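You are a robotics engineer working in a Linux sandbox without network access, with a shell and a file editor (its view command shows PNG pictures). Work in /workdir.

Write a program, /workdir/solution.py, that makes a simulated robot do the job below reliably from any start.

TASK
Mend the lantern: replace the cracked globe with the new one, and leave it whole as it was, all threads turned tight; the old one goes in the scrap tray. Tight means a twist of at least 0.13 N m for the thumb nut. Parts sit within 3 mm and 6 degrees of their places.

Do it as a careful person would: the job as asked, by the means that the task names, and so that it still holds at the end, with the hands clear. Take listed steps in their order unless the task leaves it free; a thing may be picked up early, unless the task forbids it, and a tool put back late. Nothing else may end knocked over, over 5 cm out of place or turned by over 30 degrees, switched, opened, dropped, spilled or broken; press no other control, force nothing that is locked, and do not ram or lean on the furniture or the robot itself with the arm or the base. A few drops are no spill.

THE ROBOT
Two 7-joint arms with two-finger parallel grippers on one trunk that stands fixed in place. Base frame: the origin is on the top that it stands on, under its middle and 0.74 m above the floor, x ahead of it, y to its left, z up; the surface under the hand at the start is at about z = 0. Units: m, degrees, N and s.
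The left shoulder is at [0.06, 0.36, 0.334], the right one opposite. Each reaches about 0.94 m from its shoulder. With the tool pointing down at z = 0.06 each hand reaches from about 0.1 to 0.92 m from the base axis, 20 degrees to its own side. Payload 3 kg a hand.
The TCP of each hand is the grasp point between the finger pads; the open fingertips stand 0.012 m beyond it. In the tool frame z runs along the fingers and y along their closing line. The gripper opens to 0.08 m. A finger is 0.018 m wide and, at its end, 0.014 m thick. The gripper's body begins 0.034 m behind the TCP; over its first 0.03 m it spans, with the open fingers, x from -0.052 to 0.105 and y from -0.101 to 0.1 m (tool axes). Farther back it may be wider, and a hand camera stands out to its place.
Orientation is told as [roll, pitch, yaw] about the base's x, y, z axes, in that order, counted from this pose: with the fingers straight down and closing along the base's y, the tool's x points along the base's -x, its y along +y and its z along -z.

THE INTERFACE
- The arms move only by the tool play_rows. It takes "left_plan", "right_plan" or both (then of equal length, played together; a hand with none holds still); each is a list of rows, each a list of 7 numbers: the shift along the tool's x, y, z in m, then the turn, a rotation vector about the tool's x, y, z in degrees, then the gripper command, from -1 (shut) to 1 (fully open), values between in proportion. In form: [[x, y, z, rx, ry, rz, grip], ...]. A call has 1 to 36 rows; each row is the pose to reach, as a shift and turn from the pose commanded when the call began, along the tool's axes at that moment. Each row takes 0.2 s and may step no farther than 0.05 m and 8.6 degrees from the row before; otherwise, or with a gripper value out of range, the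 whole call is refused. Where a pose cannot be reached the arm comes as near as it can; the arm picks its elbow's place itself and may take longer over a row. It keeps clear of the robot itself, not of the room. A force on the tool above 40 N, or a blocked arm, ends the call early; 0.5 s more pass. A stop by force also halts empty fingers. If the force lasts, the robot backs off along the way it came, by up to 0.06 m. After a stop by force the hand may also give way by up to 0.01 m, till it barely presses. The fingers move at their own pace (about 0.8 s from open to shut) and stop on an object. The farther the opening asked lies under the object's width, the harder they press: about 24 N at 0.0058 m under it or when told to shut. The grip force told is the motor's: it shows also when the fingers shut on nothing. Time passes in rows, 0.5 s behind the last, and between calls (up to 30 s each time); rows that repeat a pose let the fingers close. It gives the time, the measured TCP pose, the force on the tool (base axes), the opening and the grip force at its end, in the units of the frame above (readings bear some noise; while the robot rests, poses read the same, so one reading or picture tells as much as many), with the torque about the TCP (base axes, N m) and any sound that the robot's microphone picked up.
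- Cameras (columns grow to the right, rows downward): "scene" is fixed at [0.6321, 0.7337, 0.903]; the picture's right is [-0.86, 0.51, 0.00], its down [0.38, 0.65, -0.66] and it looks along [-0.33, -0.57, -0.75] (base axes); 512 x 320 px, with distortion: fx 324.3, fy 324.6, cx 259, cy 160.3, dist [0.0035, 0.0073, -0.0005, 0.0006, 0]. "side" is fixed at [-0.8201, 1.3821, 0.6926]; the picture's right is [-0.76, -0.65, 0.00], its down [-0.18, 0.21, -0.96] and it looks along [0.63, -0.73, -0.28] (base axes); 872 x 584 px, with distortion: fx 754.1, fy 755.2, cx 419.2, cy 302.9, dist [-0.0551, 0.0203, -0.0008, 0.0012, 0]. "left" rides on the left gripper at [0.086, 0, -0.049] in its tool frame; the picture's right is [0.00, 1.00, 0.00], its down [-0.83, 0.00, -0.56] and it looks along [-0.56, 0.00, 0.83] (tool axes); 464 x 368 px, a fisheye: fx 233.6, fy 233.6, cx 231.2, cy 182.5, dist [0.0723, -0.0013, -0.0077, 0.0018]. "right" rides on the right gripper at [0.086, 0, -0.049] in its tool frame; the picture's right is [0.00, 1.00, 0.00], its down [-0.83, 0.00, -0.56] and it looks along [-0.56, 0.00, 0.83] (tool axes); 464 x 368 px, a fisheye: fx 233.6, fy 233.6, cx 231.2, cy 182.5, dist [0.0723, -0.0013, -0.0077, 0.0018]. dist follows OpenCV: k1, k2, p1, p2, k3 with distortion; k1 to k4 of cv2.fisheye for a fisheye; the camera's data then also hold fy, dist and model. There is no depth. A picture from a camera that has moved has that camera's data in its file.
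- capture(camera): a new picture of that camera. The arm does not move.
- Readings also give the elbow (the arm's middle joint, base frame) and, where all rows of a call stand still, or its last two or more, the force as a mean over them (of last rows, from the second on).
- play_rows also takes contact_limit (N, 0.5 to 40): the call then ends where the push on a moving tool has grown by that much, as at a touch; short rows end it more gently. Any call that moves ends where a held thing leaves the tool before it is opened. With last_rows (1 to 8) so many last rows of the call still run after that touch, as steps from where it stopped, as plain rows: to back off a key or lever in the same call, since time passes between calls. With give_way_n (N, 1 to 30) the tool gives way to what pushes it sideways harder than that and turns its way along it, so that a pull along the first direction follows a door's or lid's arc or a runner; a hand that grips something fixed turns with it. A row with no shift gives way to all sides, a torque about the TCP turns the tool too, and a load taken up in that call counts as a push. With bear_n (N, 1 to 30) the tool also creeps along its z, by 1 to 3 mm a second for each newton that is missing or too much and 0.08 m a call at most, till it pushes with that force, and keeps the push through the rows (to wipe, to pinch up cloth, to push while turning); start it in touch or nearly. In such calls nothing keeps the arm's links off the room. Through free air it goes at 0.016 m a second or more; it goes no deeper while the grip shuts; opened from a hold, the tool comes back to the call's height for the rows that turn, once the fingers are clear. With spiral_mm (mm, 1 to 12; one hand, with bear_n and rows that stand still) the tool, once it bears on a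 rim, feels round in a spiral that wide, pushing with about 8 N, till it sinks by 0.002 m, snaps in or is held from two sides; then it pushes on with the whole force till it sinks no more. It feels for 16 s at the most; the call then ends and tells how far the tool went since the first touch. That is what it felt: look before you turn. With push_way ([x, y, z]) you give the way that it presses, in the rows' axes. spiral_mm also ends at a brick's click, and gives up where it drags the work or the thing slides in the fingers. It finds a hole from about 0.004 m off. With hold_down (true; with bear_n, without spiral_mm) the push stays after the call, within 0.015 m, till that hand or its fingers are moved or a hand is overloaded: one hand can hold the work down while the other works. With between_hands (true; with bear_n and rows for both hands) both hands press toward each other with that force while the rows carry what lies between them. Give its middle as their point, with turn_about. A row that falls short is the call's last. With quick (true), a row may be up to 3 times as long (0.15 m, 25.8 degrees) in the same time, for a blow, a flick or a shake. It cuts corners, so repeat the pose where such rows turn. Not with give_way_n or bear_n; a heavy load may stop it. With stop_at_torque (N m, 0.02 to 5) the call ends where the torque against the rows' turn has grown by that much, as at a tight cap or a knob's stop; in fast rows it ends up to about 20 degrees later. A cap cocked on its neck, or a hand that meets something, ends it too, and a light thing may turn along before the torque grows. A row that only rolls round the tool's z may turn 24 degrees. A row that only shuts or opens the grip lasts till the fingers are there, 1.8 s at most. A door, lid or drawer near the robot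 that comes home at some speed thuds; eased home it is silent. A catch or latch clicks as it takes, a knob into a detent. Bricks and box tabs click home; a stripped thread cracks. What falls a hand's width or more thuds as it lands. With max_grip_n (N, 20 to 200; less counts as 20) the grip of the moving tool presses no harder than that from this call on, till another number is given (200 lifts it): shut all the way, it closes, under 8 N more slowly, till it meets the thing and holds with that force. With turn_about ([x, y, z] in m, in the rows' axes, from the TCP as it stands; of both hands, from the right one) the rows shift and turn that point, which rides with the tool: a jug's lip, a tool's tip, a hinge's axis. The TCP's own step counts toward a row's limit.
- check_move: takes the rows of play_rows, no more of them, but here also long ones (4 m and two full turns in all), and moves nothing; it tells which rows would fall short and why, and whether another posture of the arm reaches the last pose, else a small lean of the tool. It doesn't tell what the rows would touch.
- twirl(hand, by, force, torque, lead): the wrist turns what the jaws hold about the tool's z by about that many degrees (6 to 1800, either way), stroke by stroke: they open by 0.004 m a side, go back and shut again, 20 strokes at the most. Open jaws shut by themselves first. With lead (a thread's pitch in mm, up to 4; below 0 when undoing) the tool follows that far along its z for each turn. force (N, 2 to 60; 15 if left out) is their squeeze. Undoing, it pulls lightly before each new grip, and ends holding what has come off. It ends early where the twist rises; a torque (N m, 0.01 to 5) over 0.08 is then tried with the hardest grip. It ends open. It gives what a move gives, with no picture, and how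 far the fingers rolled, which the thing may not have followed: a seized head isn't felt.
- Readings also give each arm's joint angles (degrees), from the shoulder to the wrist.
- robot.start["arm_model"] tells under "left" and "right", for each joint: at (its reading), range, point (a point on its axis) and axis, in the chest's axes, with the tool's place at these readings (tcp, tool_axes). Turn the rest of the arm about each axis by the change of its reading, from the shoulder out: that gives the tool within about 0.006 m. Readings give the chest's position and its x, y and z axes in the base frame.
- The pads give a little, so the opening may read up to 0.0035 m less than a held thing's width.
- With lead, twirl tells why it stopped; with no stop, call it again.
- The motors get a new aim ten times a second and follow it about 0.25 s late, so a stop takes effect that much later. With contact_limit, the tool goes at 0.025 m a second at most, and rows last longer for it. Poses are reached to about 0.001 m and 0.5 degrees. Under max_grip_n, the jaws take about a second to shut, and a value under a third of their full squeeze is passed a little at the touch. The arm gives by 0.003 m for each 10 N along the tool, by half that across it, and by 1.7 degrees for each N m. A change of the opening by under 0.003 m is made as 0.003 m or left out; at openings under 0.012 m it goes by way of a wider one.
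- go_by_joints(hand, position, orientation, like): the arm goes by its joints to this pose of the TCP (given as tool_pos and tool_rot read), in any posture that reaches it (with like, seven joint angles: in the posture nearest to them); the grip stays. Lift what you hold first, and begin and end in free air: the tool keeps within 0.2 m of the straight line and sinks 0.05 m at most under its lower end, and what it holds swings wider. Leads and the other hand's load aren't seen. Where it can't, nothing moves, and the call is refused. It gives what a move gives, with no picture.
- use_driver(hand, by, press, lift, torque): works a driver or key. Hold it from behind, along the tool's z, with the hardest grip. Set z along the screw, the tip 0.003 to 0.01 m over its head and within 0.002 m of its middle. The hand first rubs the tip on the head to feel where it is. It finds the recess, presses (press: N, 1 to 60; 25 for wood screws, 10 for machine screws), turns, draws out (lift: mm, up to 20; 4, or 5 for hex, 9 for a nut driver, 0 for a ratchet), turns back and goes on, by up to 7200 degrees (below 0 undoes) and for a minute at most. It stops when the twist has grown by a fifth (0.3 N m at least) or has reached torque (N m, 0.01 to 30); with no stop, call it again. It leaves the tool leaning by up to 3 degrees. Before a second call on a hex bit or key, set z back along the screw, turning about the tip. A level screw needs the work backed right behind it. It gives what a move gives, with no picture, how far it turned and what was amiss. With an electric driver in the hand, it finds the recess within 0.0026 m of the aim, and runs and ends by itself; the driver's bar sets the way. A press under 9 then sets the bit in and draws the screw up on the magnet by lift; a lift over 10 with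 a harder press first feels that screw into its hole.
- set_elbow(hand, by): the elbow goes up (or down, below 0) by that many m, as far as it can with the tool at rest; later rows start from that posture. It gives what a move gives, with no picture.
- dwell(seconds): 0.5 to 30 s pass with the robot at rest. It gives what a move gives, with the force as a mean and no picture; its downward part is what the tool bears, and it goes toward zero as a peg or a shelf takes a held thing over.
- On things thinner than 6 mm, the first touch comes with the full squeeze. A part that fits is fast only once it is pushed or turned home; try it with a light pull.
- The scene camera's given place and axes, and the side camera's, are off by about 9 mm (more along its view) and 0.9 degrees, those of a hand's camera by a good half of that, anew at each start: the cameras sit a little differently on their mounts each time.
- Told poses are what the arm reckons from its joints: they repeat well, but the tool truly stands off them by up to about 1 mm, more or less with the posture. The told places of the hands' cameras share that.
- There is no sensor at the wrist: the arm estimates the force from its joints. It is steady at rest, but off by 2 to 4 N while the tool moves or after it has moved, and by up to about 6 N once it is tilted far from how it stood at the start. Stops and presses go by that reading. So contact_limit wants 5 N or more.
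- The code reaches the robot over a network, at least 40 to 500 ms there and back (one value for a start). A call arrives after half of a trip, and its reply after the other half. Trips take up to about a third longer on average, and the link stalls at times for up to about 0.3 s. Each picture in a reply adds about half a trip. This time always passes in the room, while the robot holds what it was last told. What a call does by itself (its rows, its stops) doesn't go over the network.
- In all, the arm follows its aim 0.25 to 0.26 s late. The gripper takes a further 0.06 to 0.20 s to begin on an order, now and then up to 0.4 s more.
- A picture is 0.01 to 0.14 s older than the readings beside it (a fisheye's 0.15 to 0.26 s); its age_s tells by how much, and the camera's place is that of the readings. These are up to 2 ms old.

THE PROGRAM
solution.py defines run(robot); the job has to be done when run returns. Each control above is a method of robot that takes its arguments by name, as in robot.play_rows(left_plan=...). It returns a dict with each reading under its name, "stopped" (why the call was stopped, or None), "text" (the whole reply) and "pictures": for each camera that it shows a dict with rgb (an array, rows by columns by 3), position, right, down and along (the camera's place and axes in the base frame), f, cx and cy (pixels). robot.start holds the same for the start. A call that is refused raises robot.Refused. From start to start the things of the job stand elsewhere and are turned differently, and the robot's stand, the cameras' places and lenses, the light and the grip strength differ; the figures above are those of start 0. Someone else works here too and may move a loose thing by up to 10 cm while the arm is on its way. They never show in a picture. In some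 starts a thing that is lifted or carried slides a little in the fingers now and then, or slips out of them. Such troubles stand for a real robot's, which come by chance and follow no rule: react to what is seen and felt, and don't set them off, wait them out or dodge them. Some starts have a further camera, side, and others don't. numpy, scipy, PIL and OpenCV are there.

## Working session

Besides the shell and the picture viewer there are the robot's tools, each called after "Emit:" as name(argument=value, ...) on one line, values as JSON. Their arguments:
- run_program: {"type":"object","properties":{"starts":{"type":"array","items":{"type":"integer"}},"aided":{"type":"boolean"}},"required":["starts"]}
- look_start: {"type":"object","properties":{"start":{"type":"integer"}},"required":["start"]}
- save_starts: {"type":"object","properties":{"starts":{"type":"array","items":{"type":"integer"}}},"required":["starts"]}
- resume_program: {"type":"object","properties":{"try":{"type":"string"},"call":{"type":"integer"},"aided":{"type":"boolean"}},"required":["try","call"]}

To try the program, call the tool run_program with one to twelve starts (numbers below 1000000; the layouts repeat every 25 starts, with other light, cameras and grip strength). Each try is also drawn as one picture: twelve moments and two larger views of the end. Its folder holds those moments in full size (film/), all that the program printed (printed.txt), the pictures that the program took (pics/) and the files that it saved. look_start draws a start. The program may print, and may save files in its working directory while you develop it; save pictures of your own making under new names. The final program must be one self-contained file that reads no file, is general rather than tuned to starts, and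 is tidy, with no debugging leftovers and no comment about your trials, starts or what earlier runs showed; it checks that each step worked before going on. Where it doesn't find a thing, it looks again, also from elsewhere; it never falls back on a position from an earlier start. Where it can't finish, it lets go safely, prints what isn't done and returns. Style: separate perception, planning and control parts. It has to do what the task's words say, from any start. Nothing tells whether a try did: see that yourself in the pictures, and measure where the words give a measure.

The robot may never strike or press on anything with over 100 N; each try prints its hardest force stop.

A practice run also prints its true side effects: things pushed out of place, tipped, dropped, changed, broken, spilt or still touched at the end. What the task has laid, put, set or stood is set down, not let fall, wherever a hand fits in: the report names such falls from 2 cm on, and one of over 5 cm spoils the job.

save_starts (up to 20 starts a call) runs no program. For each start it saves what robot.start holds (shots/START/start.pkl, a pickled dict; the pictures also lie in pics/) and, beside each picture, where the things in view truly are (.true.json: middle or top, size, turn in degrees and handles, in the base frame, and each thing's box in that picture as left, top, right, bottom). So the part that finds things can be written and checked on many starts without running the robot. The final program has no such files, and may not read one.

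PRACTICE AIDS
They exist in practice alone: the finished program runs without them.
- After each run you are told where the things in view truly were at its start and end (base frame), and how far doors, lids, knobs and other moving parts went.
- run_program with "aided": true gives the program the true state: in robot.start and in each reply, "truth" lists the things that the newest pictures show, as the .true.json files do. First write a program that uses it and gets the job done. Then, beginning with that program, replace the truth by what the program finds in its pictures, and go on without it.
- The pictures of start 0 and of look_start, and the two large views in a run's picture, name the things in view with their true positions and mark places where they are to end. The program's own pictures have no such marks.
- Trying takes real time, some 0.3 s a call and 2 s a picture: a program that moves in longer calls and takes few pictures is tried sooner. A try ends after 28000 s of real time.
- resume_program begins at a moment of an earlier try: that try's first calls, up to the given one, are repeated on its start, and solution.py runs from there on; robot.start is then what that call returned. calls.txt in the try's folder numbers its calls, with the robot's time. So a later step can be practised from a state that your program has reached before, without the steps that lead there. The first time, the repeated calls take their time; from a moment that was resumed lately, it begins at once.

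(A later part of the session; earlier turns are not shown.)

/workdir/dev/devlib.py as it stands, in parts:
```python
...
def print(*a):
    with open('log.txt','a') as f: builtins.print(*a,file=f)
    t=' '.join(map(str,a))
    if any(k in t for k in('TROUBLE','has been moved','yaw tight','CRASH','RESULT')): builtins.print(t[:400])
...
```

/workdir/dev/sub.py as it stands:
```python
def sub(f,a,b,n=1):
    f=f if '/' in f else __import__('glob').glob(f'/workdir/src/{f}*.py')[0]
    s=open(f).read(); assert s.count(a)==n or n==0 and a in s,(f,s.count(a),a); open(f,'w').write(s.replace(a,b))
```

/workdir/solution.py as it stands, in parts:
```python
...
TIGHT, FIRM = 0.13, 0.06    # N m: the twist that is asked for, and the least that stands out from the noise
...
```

```bash
cd /workdir; cat src/52_thread.py; cat dev/sub.py; cat build.sh
```

```text
OFF_THREAD = THREAD + 240   # so far from its seat the nut is surely free
TIGHT, FIRM = 0.13, 0.06    # N m: the twist that is asked for, and the least that stands out from the noise
REGRIP = NUT.width + 0.016  # the opening between two strokes


class Thread:
    """Turns the thumb nut stroke by stroke, and counts how far it is from its seat."""

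    def __init__(self, handler):
        self.handler = handler
        self.undone, self.tight = 0., True
        self.arm = self.swing = self.first = self.slack = None
        self.places = []    # where the lantern stood each time that a hand came to the nut

    def foot(self):
        """Where the nut's foot is on the rod."""
        return self.handler.world.feet[LANTERN] + (NUT.seat + LEAD * np.clip(self.undone, 0, THREAD)) * UP

    def approach(self):
        """Bring the fingers round the nut, and find the headings between which the hand can roll there."""
        handler = self.handler
        plan = first_plan(handler.planner(slack).taking(NUT, NUT.fit, swing=True) for slack in SLACKS)
        if plan is None:
            raise Trouble('there is no way to turn the thumb nut')
        self.arm = arm = handler.approach(NUT, plan)
        for self.slack in SLACKS:
            ways, there = handler.present(arm, self.slack), handler.world.stack(NUT)
            self.swing = [arm.heading + ways.free_turn(sense, skip=there) for sense in (-1, 1)]
            if self.span() >= LEAST_SWING * self.slack:
                break
        else:
            raise Trouble('there is no room to turn the thumb nut')
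        self.first = arm.heading
        arm.set_grip(REGRIP)
        self.places.append(handler.world.feet[LANTERN])

    def span(self):
        return self.swing[1] - self.swing[0]

    def heading(self):
        """The hand's heading, counted as in the swing."""
        return self.first + wrapped(self.arm.heading - self.first)

    def leave(self):
        self.arm.roll(self.first - self.heading())
        self.handler.leave(self.arm, NUT, NUT.fit)

    def wind_up(self, turn):
        """Bring the open fingers to a heading from which they can make this turn, and centre them on the nut.

        The arm's posture creeps from stroke to stroke. Once that has used up half of its room, the hand comes anew.
        The lantern creeps toward the side on which the hand is off centre, so the hand aims a little against its drift.
        """
        ways, there = self.handler.present(self.arm, self.slack / 2), self.handler.world.stack(NUT)
        if not all(len(ways.follow(ways['point'], end - self.heading(), skip=there)) for end in self.swing):
            self.leave()
            self.approach()
        arm = self.arm
        if not self.swing[0] - 2 <= self.heading() + turn <= self.swing[1] + 2:
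            arm.roll(self.swing[int(turn < 0)] - self.heading())
        self.handler.check_place(arm, NUT, whole=False)
        drift = (self.foot() - self.places[-1]) * LEVEL
        point = grasp_point(self.foot() - np.clip(0.2 * drift, -0.002, 0.002), 0., NUT.fit)
        arm.play(arm.line(point))
        arm.settle(point)
        if np.linalg.norm(arm.point - point) > 0.004:
            raise Trouble(f'the {arm.hand} hand does not get round the thumb nut')

    def stroke(self, turn, pressed=False):
        """Turn the nut, against the clock for turn > 0, and let go of it. Gives the twist that was left in the hand.

        A pressed stroke bears on the nut, so that the lantern stays put under a firm twist.
        """
        self.wind_up(turn)
        arm = self.arm
        arm.shut_on(NUT, NUT.fit)
        if pressed:
            arm.play(arm.line(arm.aim[0] - 0.003 * UP))
            arm.play(arm.line(arm.aim[0] - 0.001 * UP, turn))
        else:
            if turn < 0:
                arm.play(arm.line(arm.aim[0] - 0.001 * UP))
            arm.roll(turn)
        twist = arm.torque[2]
        arm.set_grip(REGRIP)
        self.undone += turn
        self.handler.world.feet[NUT] = self.foot()
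        return (arm.torque[2] - twist) * np.sign(turn)

    def undo(self):
        """Loosen the nut, and run it up till it lies free on the rod's end."""
        self.approach()
        self.tight, twists = False, []
        while len(twists) < 4 or (len(twists) < 12 and max(twists[-2:]) > 0.1):
            twists.append(self.stroke(20, pressed=True))
        while self.undone < OFF_THREAD:
            self.stroke(min(self.span(), OFF_THREAD - self.undone + 10))
        self.leave()

    def set_back(self):
        """If the lantern has crept too far, lift it by its nut just clear of the table, and put it back."""
        self.arm.roll(self.first - self.heading())
        self.wind_up(0)
        arm, world = self.arm, self.handler.world
        start, shift = arm.aim[0], world.way_back(self.places[0])
        if shift.any():
            print('set the lantern back')
            self.handler.check_way(arm, start + shift, skip=world.stack(NUT))
            arm.shut_on(NUT, NUT.fit)
            arm.move_through([(*start + step, 0, 0) for step in (0.008 * UP, shift + 0.008 * UP, shift - 0.002 * UP)], 0.003)
            arm.set_grip(REGRIP)
            world.feet |= shifted(world.stack(LANTERN), shift)

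    def tighten(self):
        """Run the nut down till shortly before its seat, then feel for the seat and tighten in short strokes.

        A single reading of the twist is rough, so several firm ones have to add up, and none counts before the seat is due.
        """
        self.approach()
        while self.undone > 100:
            self.stroke(-min(self.span(), self.undone - 90))
        twists = []
        while not self.tight:
            if self.undone < -720:
                raise Trouble('the thumb nut does not get tight')
            twists.append(self.stroke(-9 if twists else -18, pressed=True))
            if self.undone > 0 or max(twists[-3:]) <= FIRM:
                twists = []
            self.tight = sum(twist for twist in twists if twist > FIRM) > 0.6 and max(twists) > TIGHT
        print(f'  the thumb nut took a twist of {max(twists):.2f} N m')
        self.set_back()
        self.leave()


def sub(f,a,b,n=1):
    f=f if '/' in f else __import__('glob').glob(f'/workdir/src/{f}*.py')[0]
    s=open(f).read(); assert s.count(a)==n or n==0 and a in s,(f,s.count(a),a); open(f,'w').write(s.replace(a,b))
#!/bin/bash
# build.sh [dev files...] -> solution.py
cd /workdir; cat src/*.py "$@" > solution.py
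```

```bash
cd /workdir; wc src/*.py; cat src/00_head.py src/10_things.py src/60_job.py
```

```text
    26    121    763 src/00_head.py
   121    922   6781 src/10_things.py
   129    984   6519 src/20_kinematics.py
    67    485   3696 src/30_camera.py
   178   1302  10408 src/31_view.py
    91    502   4221 src/32_map.py
   116    861   6507 src/33_sight.py
   448   3023  25197 src/40_planning.py
   148    815   7497 src/50_control.py
   484   2774  24807 src/51_handler.py
   134    738   6158 src/52_thread.py
   151    760   7218 src/60_job.py
  2093  13287 109772 total
"""Mend the lantern: take it apart, change the globe, scrap the old one, put it together again.

The file has five parts: what is known of the things, the arms' kinematics, perception,
planning and control. The job itself is at the end. Units are m, degrees, N and s.
"""
import time
from contextlib import suppress
from copy import copy
from dataclasses import dataclass, replace
from functools import partial

import cv2
import numpy as np
from scipy import ndimage
from scipy.spatial.transform import Rotation

HANDS = ('left', 'right')
UP = np.array([0., 0., 1.])
LEVEL = np.array([1., 1., 0.])    # takes the height out of a shift
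OPEN = 0.08                       # the fingers' full opening


class Trouble(Exception):
    """A step did not work out."""


# ---------------------------------------------------------------- the things

@dataclass(frozen=True)
class Grasp:
    tilt: float        # of the fingers from straight down
    height: float      # of the TCP over the part's foot
    short: float = 0.  # how far the TCP stays short of the part's axis
    spin: float = None   # for a part that lies: the hand's heading from that of its axis
    put: 'Grasp' = None  # and what the grasp has become when the part is set down
    width: float = None  # between the pads, where that is not the part's usual one
    ajar: float = OPEN   # the opening before the grasp; if under the width, the fingers hold by pressing outward


@dataclass(frozen=True)
class Drum:
    """An upright cylinder in a thing's shape. One without height is a ring."""
    radius: float
    bottom: float
    top: float
    colour: str = ''   # none for a ring or hole that hides nothing
    edged: bool = True
    offset: tuple = (0., 0., 0.)


@dataclass(frozen=True, eq=False)
class Part:
    name: str
    radius: float
    height: float
    shape: tuple
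    seat: float = 0.        # height of its foot in the lantern
    meets: float = 0.       # and where, on its way down, it first needs to be in line
    width: float = 0.       # between the pads
    fit: Grasp = None       # the grasp that passes it over the rod
    loose: tuple = ()       # grasps that serve away from the rod

    def middle(self, lean):
        """The height of the part's middle when it rests with its axis leaning so far from upright."""
        sin, cos = np.abs(np.sin(np.radians(lean))), np.cos(np.radians(lean))
        rims = [(drum.radius, height) for drum in self.shape for height in (drum.bottom, drum.top)] + [(0, 0)]
        return np.max([radius * sin + (self.height / 2 - height) * cos for radius, height in rims], 0)


def tilted(height):
    """Grasps from above, the straightest first."""
    return tuple(Grasp(tilt, height, 0.002 * (tilt > 30)) for tilt in (0, 20, -25, 40))


TRAY_FLOOR = 0.004
LEAD = 0.00125 / 360    # how far the nut rises for each degree
THREAD = 2160.          # the turn from the thread's start to the nut's seat
NUT = Part('thumb nut', 0.016, 0.020, (Drum(.016, .006, .016, 'black'), Drum(.012, .02, .02)),
           0.176, 0.19, 0.031, Grasp(0, 0.0155), tilted(0.0155))
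HOOD = Part('hood', 0.046, 0.036,
            (Drum(.046, .002, .006, 'green'), Drum(.018, .02, .034, 'green'), Drum(.016, .036, .036), Drum(.0043, .036, .036)),
            0.140, 0.183, 0.0355, Grasp(0, 0.034), tilted(0.035))
GUARD = Part('guard', 0.0375, 0.097,
             (Drum(.0128, .085, .097, 'pale'), Drum(.0043, .097, .097),
              *(Drum(radius, height, height) for radius in (.033, .036) for height in (.003, .045))),
             0.052, 0.106, 0.0253, Grasp(75, 0.101, 0.002), tilted(0.104))
REFLECTOR = Part('reflector', 0.029, 0.021,
                 (Drum(.0288, .0093, .0093, 'pale'), Drum(.0108, .012, .021, 'pale'), Drum(.0045, .021, .021)),
                 0.115, 0.19, 0.0215, Grasp(75, 0.023, 0.002), (Grasp(0, 0.023),))
NEW_GLOBE = Part('new globe', 0.028, 0.070, (Drum(.0281, 0, .07, 'glass'), Drum(.0255, .07, .07)),
                 0.052, 0.062, 0.0555, Grasp(75, 0.053, 0.003), tilted(0.057))
GLOBE_RIM = (Drum(.0281, .07, .07), Drum(.0255, .07, .07))    # all of the clear globe that shows before the lantern
OLD_GLOBE = replace(NEW_GLOBE, name='cracked globe', shape=(Drum(.0281, 0, .07, 'amber'), Drum(.0255, .07, .07)))
LANTERN = Part('lantern', 0.05, 0.06, (Drum(.0443, .002, .04, 'green'), Drum(.0405, .049, .049), Drum(.0213, .0595, .0595)))
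ROD = Part('rod', 0.006, 0.19, (Drum(.0035, .112, .19),))
TRAY = Part('tray', 0.088, 0.035, (Drum(.08, .033, .033, 'red', False),))
WHOLE = (LANTERN, ROD, OLD_GLOBE, REFLECTOR, GUARD, HOOD, NUT)    # the lantern as it is found


@dataclass(frozen=True)
class Fall:
    """How a part lies when it has fallen over."""
    lean: float     # of its axis from upright
    looks: Part
    rights: tuple   # grasps that stand it up, or from which the other hand can take it by its top
    shifts: tuple   # grasps that only move it to where there is more room


def on_its_side(part, shape, lean, pinches, spins, height, **jaws):
    """The fall of a part that one hand can stand up. A pinch is a height along its axis and a tilt of the fingers.

    With the fingers closing along its axis, at this height over the table, the part can only be shifted.
    """
    def grasp(pinch, tilt, angle):
        up, (a, t) = pinch - part.height / 2, np.radians([angle, tilt])
        return Grasp(tilt, part.middle(angle) + up * np.cos(a) + 0.003 * np.cos(t), 0.003 * np.sin(t) - up * np.sin(a))

    def grasps(to):
        return tuple(replace(grasp(pinch, tilt, lean), spin=spin, put=grasp(pinch, tilt + lean - to, to))
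                     for pinch, tilt in pinches for spin in spins)

    along = (Grasp(tilt, height, **jaws) for tilt in (0, 20, 35))
    along = tuple(replace(grasp, spin=spin, put=grasp) for grasp in along for spin in (-90, 90))
    return Fall(lean, replace(part, shape=shape), grasps(0), grasps(lean)[:len(spins)] + along)


def on_its_top(part, shape, grasps, **jaws):
    """The fall of a part that lands upside down, where it shows this shape."""
    grasps = tuple(replace(grasp, put=replace(grasp, **jaws), **jaws) for grasp in grasps)
    return Fall(180, replace(part, shape=shape), grasps[:1], grasps)


CAGE = (Drum(.0128, .097, .097), Drum(.034, 0, .004), Drum(.034, .0415, .0455), Drum(.002, .005, .08, 'table', False),
        *(Drum(.002, .002, .082, offset=(x, y, 0)) for x in (-.025, .025) for y in (-.025, .025)))
ASKEW_GRASPS = tuple(Grasp(0, 0.0255, spin=spin) for spin in (0, 180))    # of a leaning reflector, across its lean
GLOBE_PINCHES = ((0.052, -15), (0.058, -5), (0.058, -23))
FALLS = {NEW_GLOBE: on_its_side(NEW_GLOBE, (Drum(.0281, 0, .07, 'pale'),), 90, GLOBE_PINCHES, (0, 180), 0.052, width=0.069),
         OLD_GLOBE: on_its_side(OLD_GLOBE, OLD_GLOBE.shape[:1], 90, GLOBE_PINCHES, (0, 180), 0.052, width=0.069),
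         GUARD: on_its_side(GUARD, CAGE, 105, ((0.099, -20),), (0,), 0.066, width=0.0037, ajar=0.035),
         HOOD: on_its_top(HOOD, (Drum(.046, .001, .001), Drum(.018, .009, .009), Drum(.0043, .009, .009),
                                 Drum(.04, .0091, .036, 'green', False)), (Grasp(0, 0.0445),), width=0.058, ajar=0.047),
         REFLECTOR: on_its_top(REFLECTOR, (Drum(.021, 0, 0, 'pale'), Drum(.0045, 0, 0), Drum(.0238, .0085, .0085),
                                           Drum(.0288, .0093, .0093, 'pale'), Drum(.0108, .021, .021)),
                               tilted(0.019), width=0.0565),
         NUT: on_its_top(NUT, (Drum(.005, 0, 0), Drum(.009, 0, .006, 'black'), *NUT.shape), NUT.loose)}


# ---------------------------------------------------------------- the job

SYMMETRY = {GUARD: 90, HOOD: 30}    # turns that leave a part as it was
MOST_STEPS, MOST_TROUBLES = 70, 15


class Job:
    """The steps of the job. Each is chosen by where the parts are, so that a failed one is taken up again."""

    def __init__(self, robot):
        self.handler = Handler(robot)
        self.thread = Thread(self.handler)
        self.spots = None
        self.in_the_way = False    # whether the new globe has to go to another spot first

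    @property
    def world(self):
        return self.handler.world

    def on_lantern(self, part):
        return part in self.world.stack(LANTERN)

    def seat(self, part):
        return self.thread.foot() if part is NUT else self.world.feet[LANTERN] + part.seat * UP

    def look_over(self):
        self.handler.survey()
        self.spots = self.handler.planner().share_out_table(self.handler.postures())
        place = self.world.feet[NEW_GLOBE]
        self.in_the_way = np.linalg.norm(self.spots.get(NEW_GLOBE, place) - place) > 0.001

    def make_room(self):
        self.park(NEW_GLOBE, NEW_GLOBE.loose)
        self.in_the_way = False

    def no_way(self, part):
        """Give up on a part for now. Next time a hand may feel its way closer to what hems it in."""
        self.world.cramped[part] = min(self.world.cramped.get(part, 0) + 0.012, 0.036)
        raise Trouble(f'there is no way to move the {part.name}')

    def stage(self, part, grasps, goal):
        """Move a part to a spot from which it can be taken to the goal."""
        for slack in SLACKS:
            spots = self.handler.planner(slack).spots_in_reach(part, grasps, goal, self.world.free_spots(part))
            if self.handler.move_part(part, part.loose, spots):
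                return
        self.no_way(part)

    def park(self, part, grasps):
        """Move a part to the spot that is kept for it, or else to any free one. Tells whether there was a way."""
        free = self.world.free_spots(part)
        kept = [spot for spot in free if part in self.spots and np.linalg.norm(spot - self.spots[part]) < 0.022]
        return self.handler.move_part(part, grasps, kept, slacks=SLACKS[:2]) or self.handler.move_part(part, grasps, free)

    def take_off(self, part):
        if part is NUT:
            self.thread.undone -= 720    # should it not come off, it is undone some more
        if not self.park(part, [part.fit]):
            if self.on_lantern(NEW_GLOBE):
                raise Trouble(f'there is no way to take off the {part.name}')
            self.stage(NEW_GLOBE, [NEW_GLOBE.fit], self.seat(NEW_GLOBE))

    def shift(self, part):
        """Move a fallen part, as it lies, to where there is room to stand it up. Tells whether there was a way."""
        handler, fall, heading = self.handler, FALLS[part], self.world.lying[part][0]
        grasps = [grasp for grasp in fall.shifts if handler.planner(SLACKS[-1]).taking(part, grasp)]
        return any(handler.move_part(part, grasps, handler.planner().roomy_spots(part, fall.rights[0], heading + turn), [turn])
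                   for turn in handler.random.permutation(ANY_TURN[1::3]) if grasps)

    def stand_up(self, part):
        """Set a part upright on the table. It has fallen over, or rests askew on the lantern or the cracked globe."""
        fall = FALLS[part]
        if self.on_lantern(part):
            self.take_off(part)
            return
        if self.world.feet[part][2] > 0.03:
            righted = self.park(part, ASKEW_GRASPS)
        elif fall.lean == 180:
            righted = self.handler.turn_over(part, *fall.rights) or self.shift(part)
        else:
            righted = self.park(part, fall.rights) or self.shift(part)
        if not righted:
            self.no_way(part)

    def fit(self, part):
        if part is NUT:
            self.thread.undone = THREAD
        move, goal = self.handler.move_part, self.seat(part)
        turns = ANY_TURN[(ANY_TURN + self.handler.turned[part]) % SYMMETRY.get(part, 15) == 0]
        if part is REFLECTOR and OLD_GLOBE not in self.world.stack(part):
            top = self.world.feet[OLD_GLOBE] + (REFLECTOR.seat - OLD_GLOBE.seat) * UP
            if not move(part, part.loose, [top]):
                self.no_way(part)
        elif not (move(part, [part.fit], [goal], turns, SLACKS[:2]) or move(part, [part.fit], [goal])):
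            self.stage(part, [part.fit], goal)

    def scrap(self):
        self.handler.missing = [TRAY]
        self.handler.seek()
        goal = self.world.feet[TRAY] + TRAY_FLOOR * UP
        if not self.handler.move_part(OLD_GLOBE, OLD_GLOBE.loose, [goal]):
            self.stage(OLD_GLOBE, OLD_GLOBE.loose, goal)

    def steps_left(self):
        """What is still to be done, in its order: each step in words and as a function."""
        handler, steps = self.handler, []
        if self.spots is None:
            return [('find the things and mend the lantern', self.look_over)]
        if handler.load:
            return [(f'put down the {handler.load.part.name}', handler.put_away)]
        if handler.missing:
            steps.append((f'look for the {handler.missing[0].name}', handler.seek))
        steps += [(f'stand the {part.name} up', partial(self.stand_up, part)) for part in self.world.lying
                  if not (part is OLD_GLOBE and TRAY in self.world.stack(part) and self.on_lantern(REFLECTOR))]
        if self.in_the_way:
            steps.append(('move the new globe aside', self.make_room))
        old = self.on_lantern(OLD_GLOBE)
        if old and self.on_lantern(NUT) and self.thread.undone < OFF_THREAD:
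            steps.append(('undo the thumb nut', self.thread.undo))
        steps += [(f'take off the {part.name}', partial(self.take_off, part))
                  for part in (NUT, HOOD, GUARD, OLD_GLOBE) if old and self.on_lantern(part)]
        for part in (NEW_GLOBE, REFLECTOR, OLD_GLOBE, GUARD, HOOD, NUT):
            if part is OLD_GLOBE and TRAY not in self.world.stack(part):
                steps.append(('put the cracked globe in the tray', self.scrap))
            if part is not OLD_GLOBE and (old or not self.on_lantern(part)):
                steps.append((f'put on the {part.name}', partial(self.fit, part)))
        if old or not self.thread.tight:
            steps.append(('tighten the thumb nut', self.thread.tighten))
        return steps

    def run(self):
        troubles = 0
        for _ in range(MOST_STEPS):
            steps = self.steps_left()
            if not steps or troubles >= MOST_TROUBLES:
                break
            words, step = steps[0]
            print(words)
            try:
                step()
            except Exception as trouble:    # whatever went wrong, the hands have to be made safe
                print(f'  {trouble}')
                troubles += 3 if step == self.handler.seek else 1    # a search in vain has already looked everywhere twice
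                self.handler.recover()
        left = [words for words, _ in self.steps_left()]
        self.handler.finish()
        print('Not done: ' + '; '.join(left) if left else 'The lantern is mended.')


def run(robot):
    Job(robot).run()
```

```bash
cd /workdir/dev; python3 - <<'E'
from sub import sub
sub('52',"""TIGHT, FIRM = 0.13, 0.06    # N m: the twist that is asked for, and the least that stands out from the noise
""","""TIGHT, FIRM = 0.13, 0.06    # N m: the twist that is asked for, and the least that stands out from the noise
FIRM_SUM = 0.9              # N m: what the firm readings of a tight nut have to add up to
""")
sub('52',"""            self.tight = sum(twist for twist in twists if twist > FIRM) > 0.6 and max(twists) > TIGHT
        print(f'  the thumb nut took a twist of {max(twists):.2f} N m')
""","""            firm = [twist for twist in twists if twist > FIRM]
            self.tight = sum(firm) > FIRM_SUM and max(firm) > TIGHT
        print(f'  the last strokes took a twist of {np.mean(twists[-4:]):.2f} N m, the firmest {max(twists):.2f} N m')
""")
E
cd /workdir; ./build.sh; awk 'length>130' src/*.py; python3 -c "import solution"; grep -n "truth\|open(" solution.py | head
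```

```text
(no output)
```

```bash
cd /workdir; cp solution.py old/solution_ctx11_a.py
```

```text
(no output)
```

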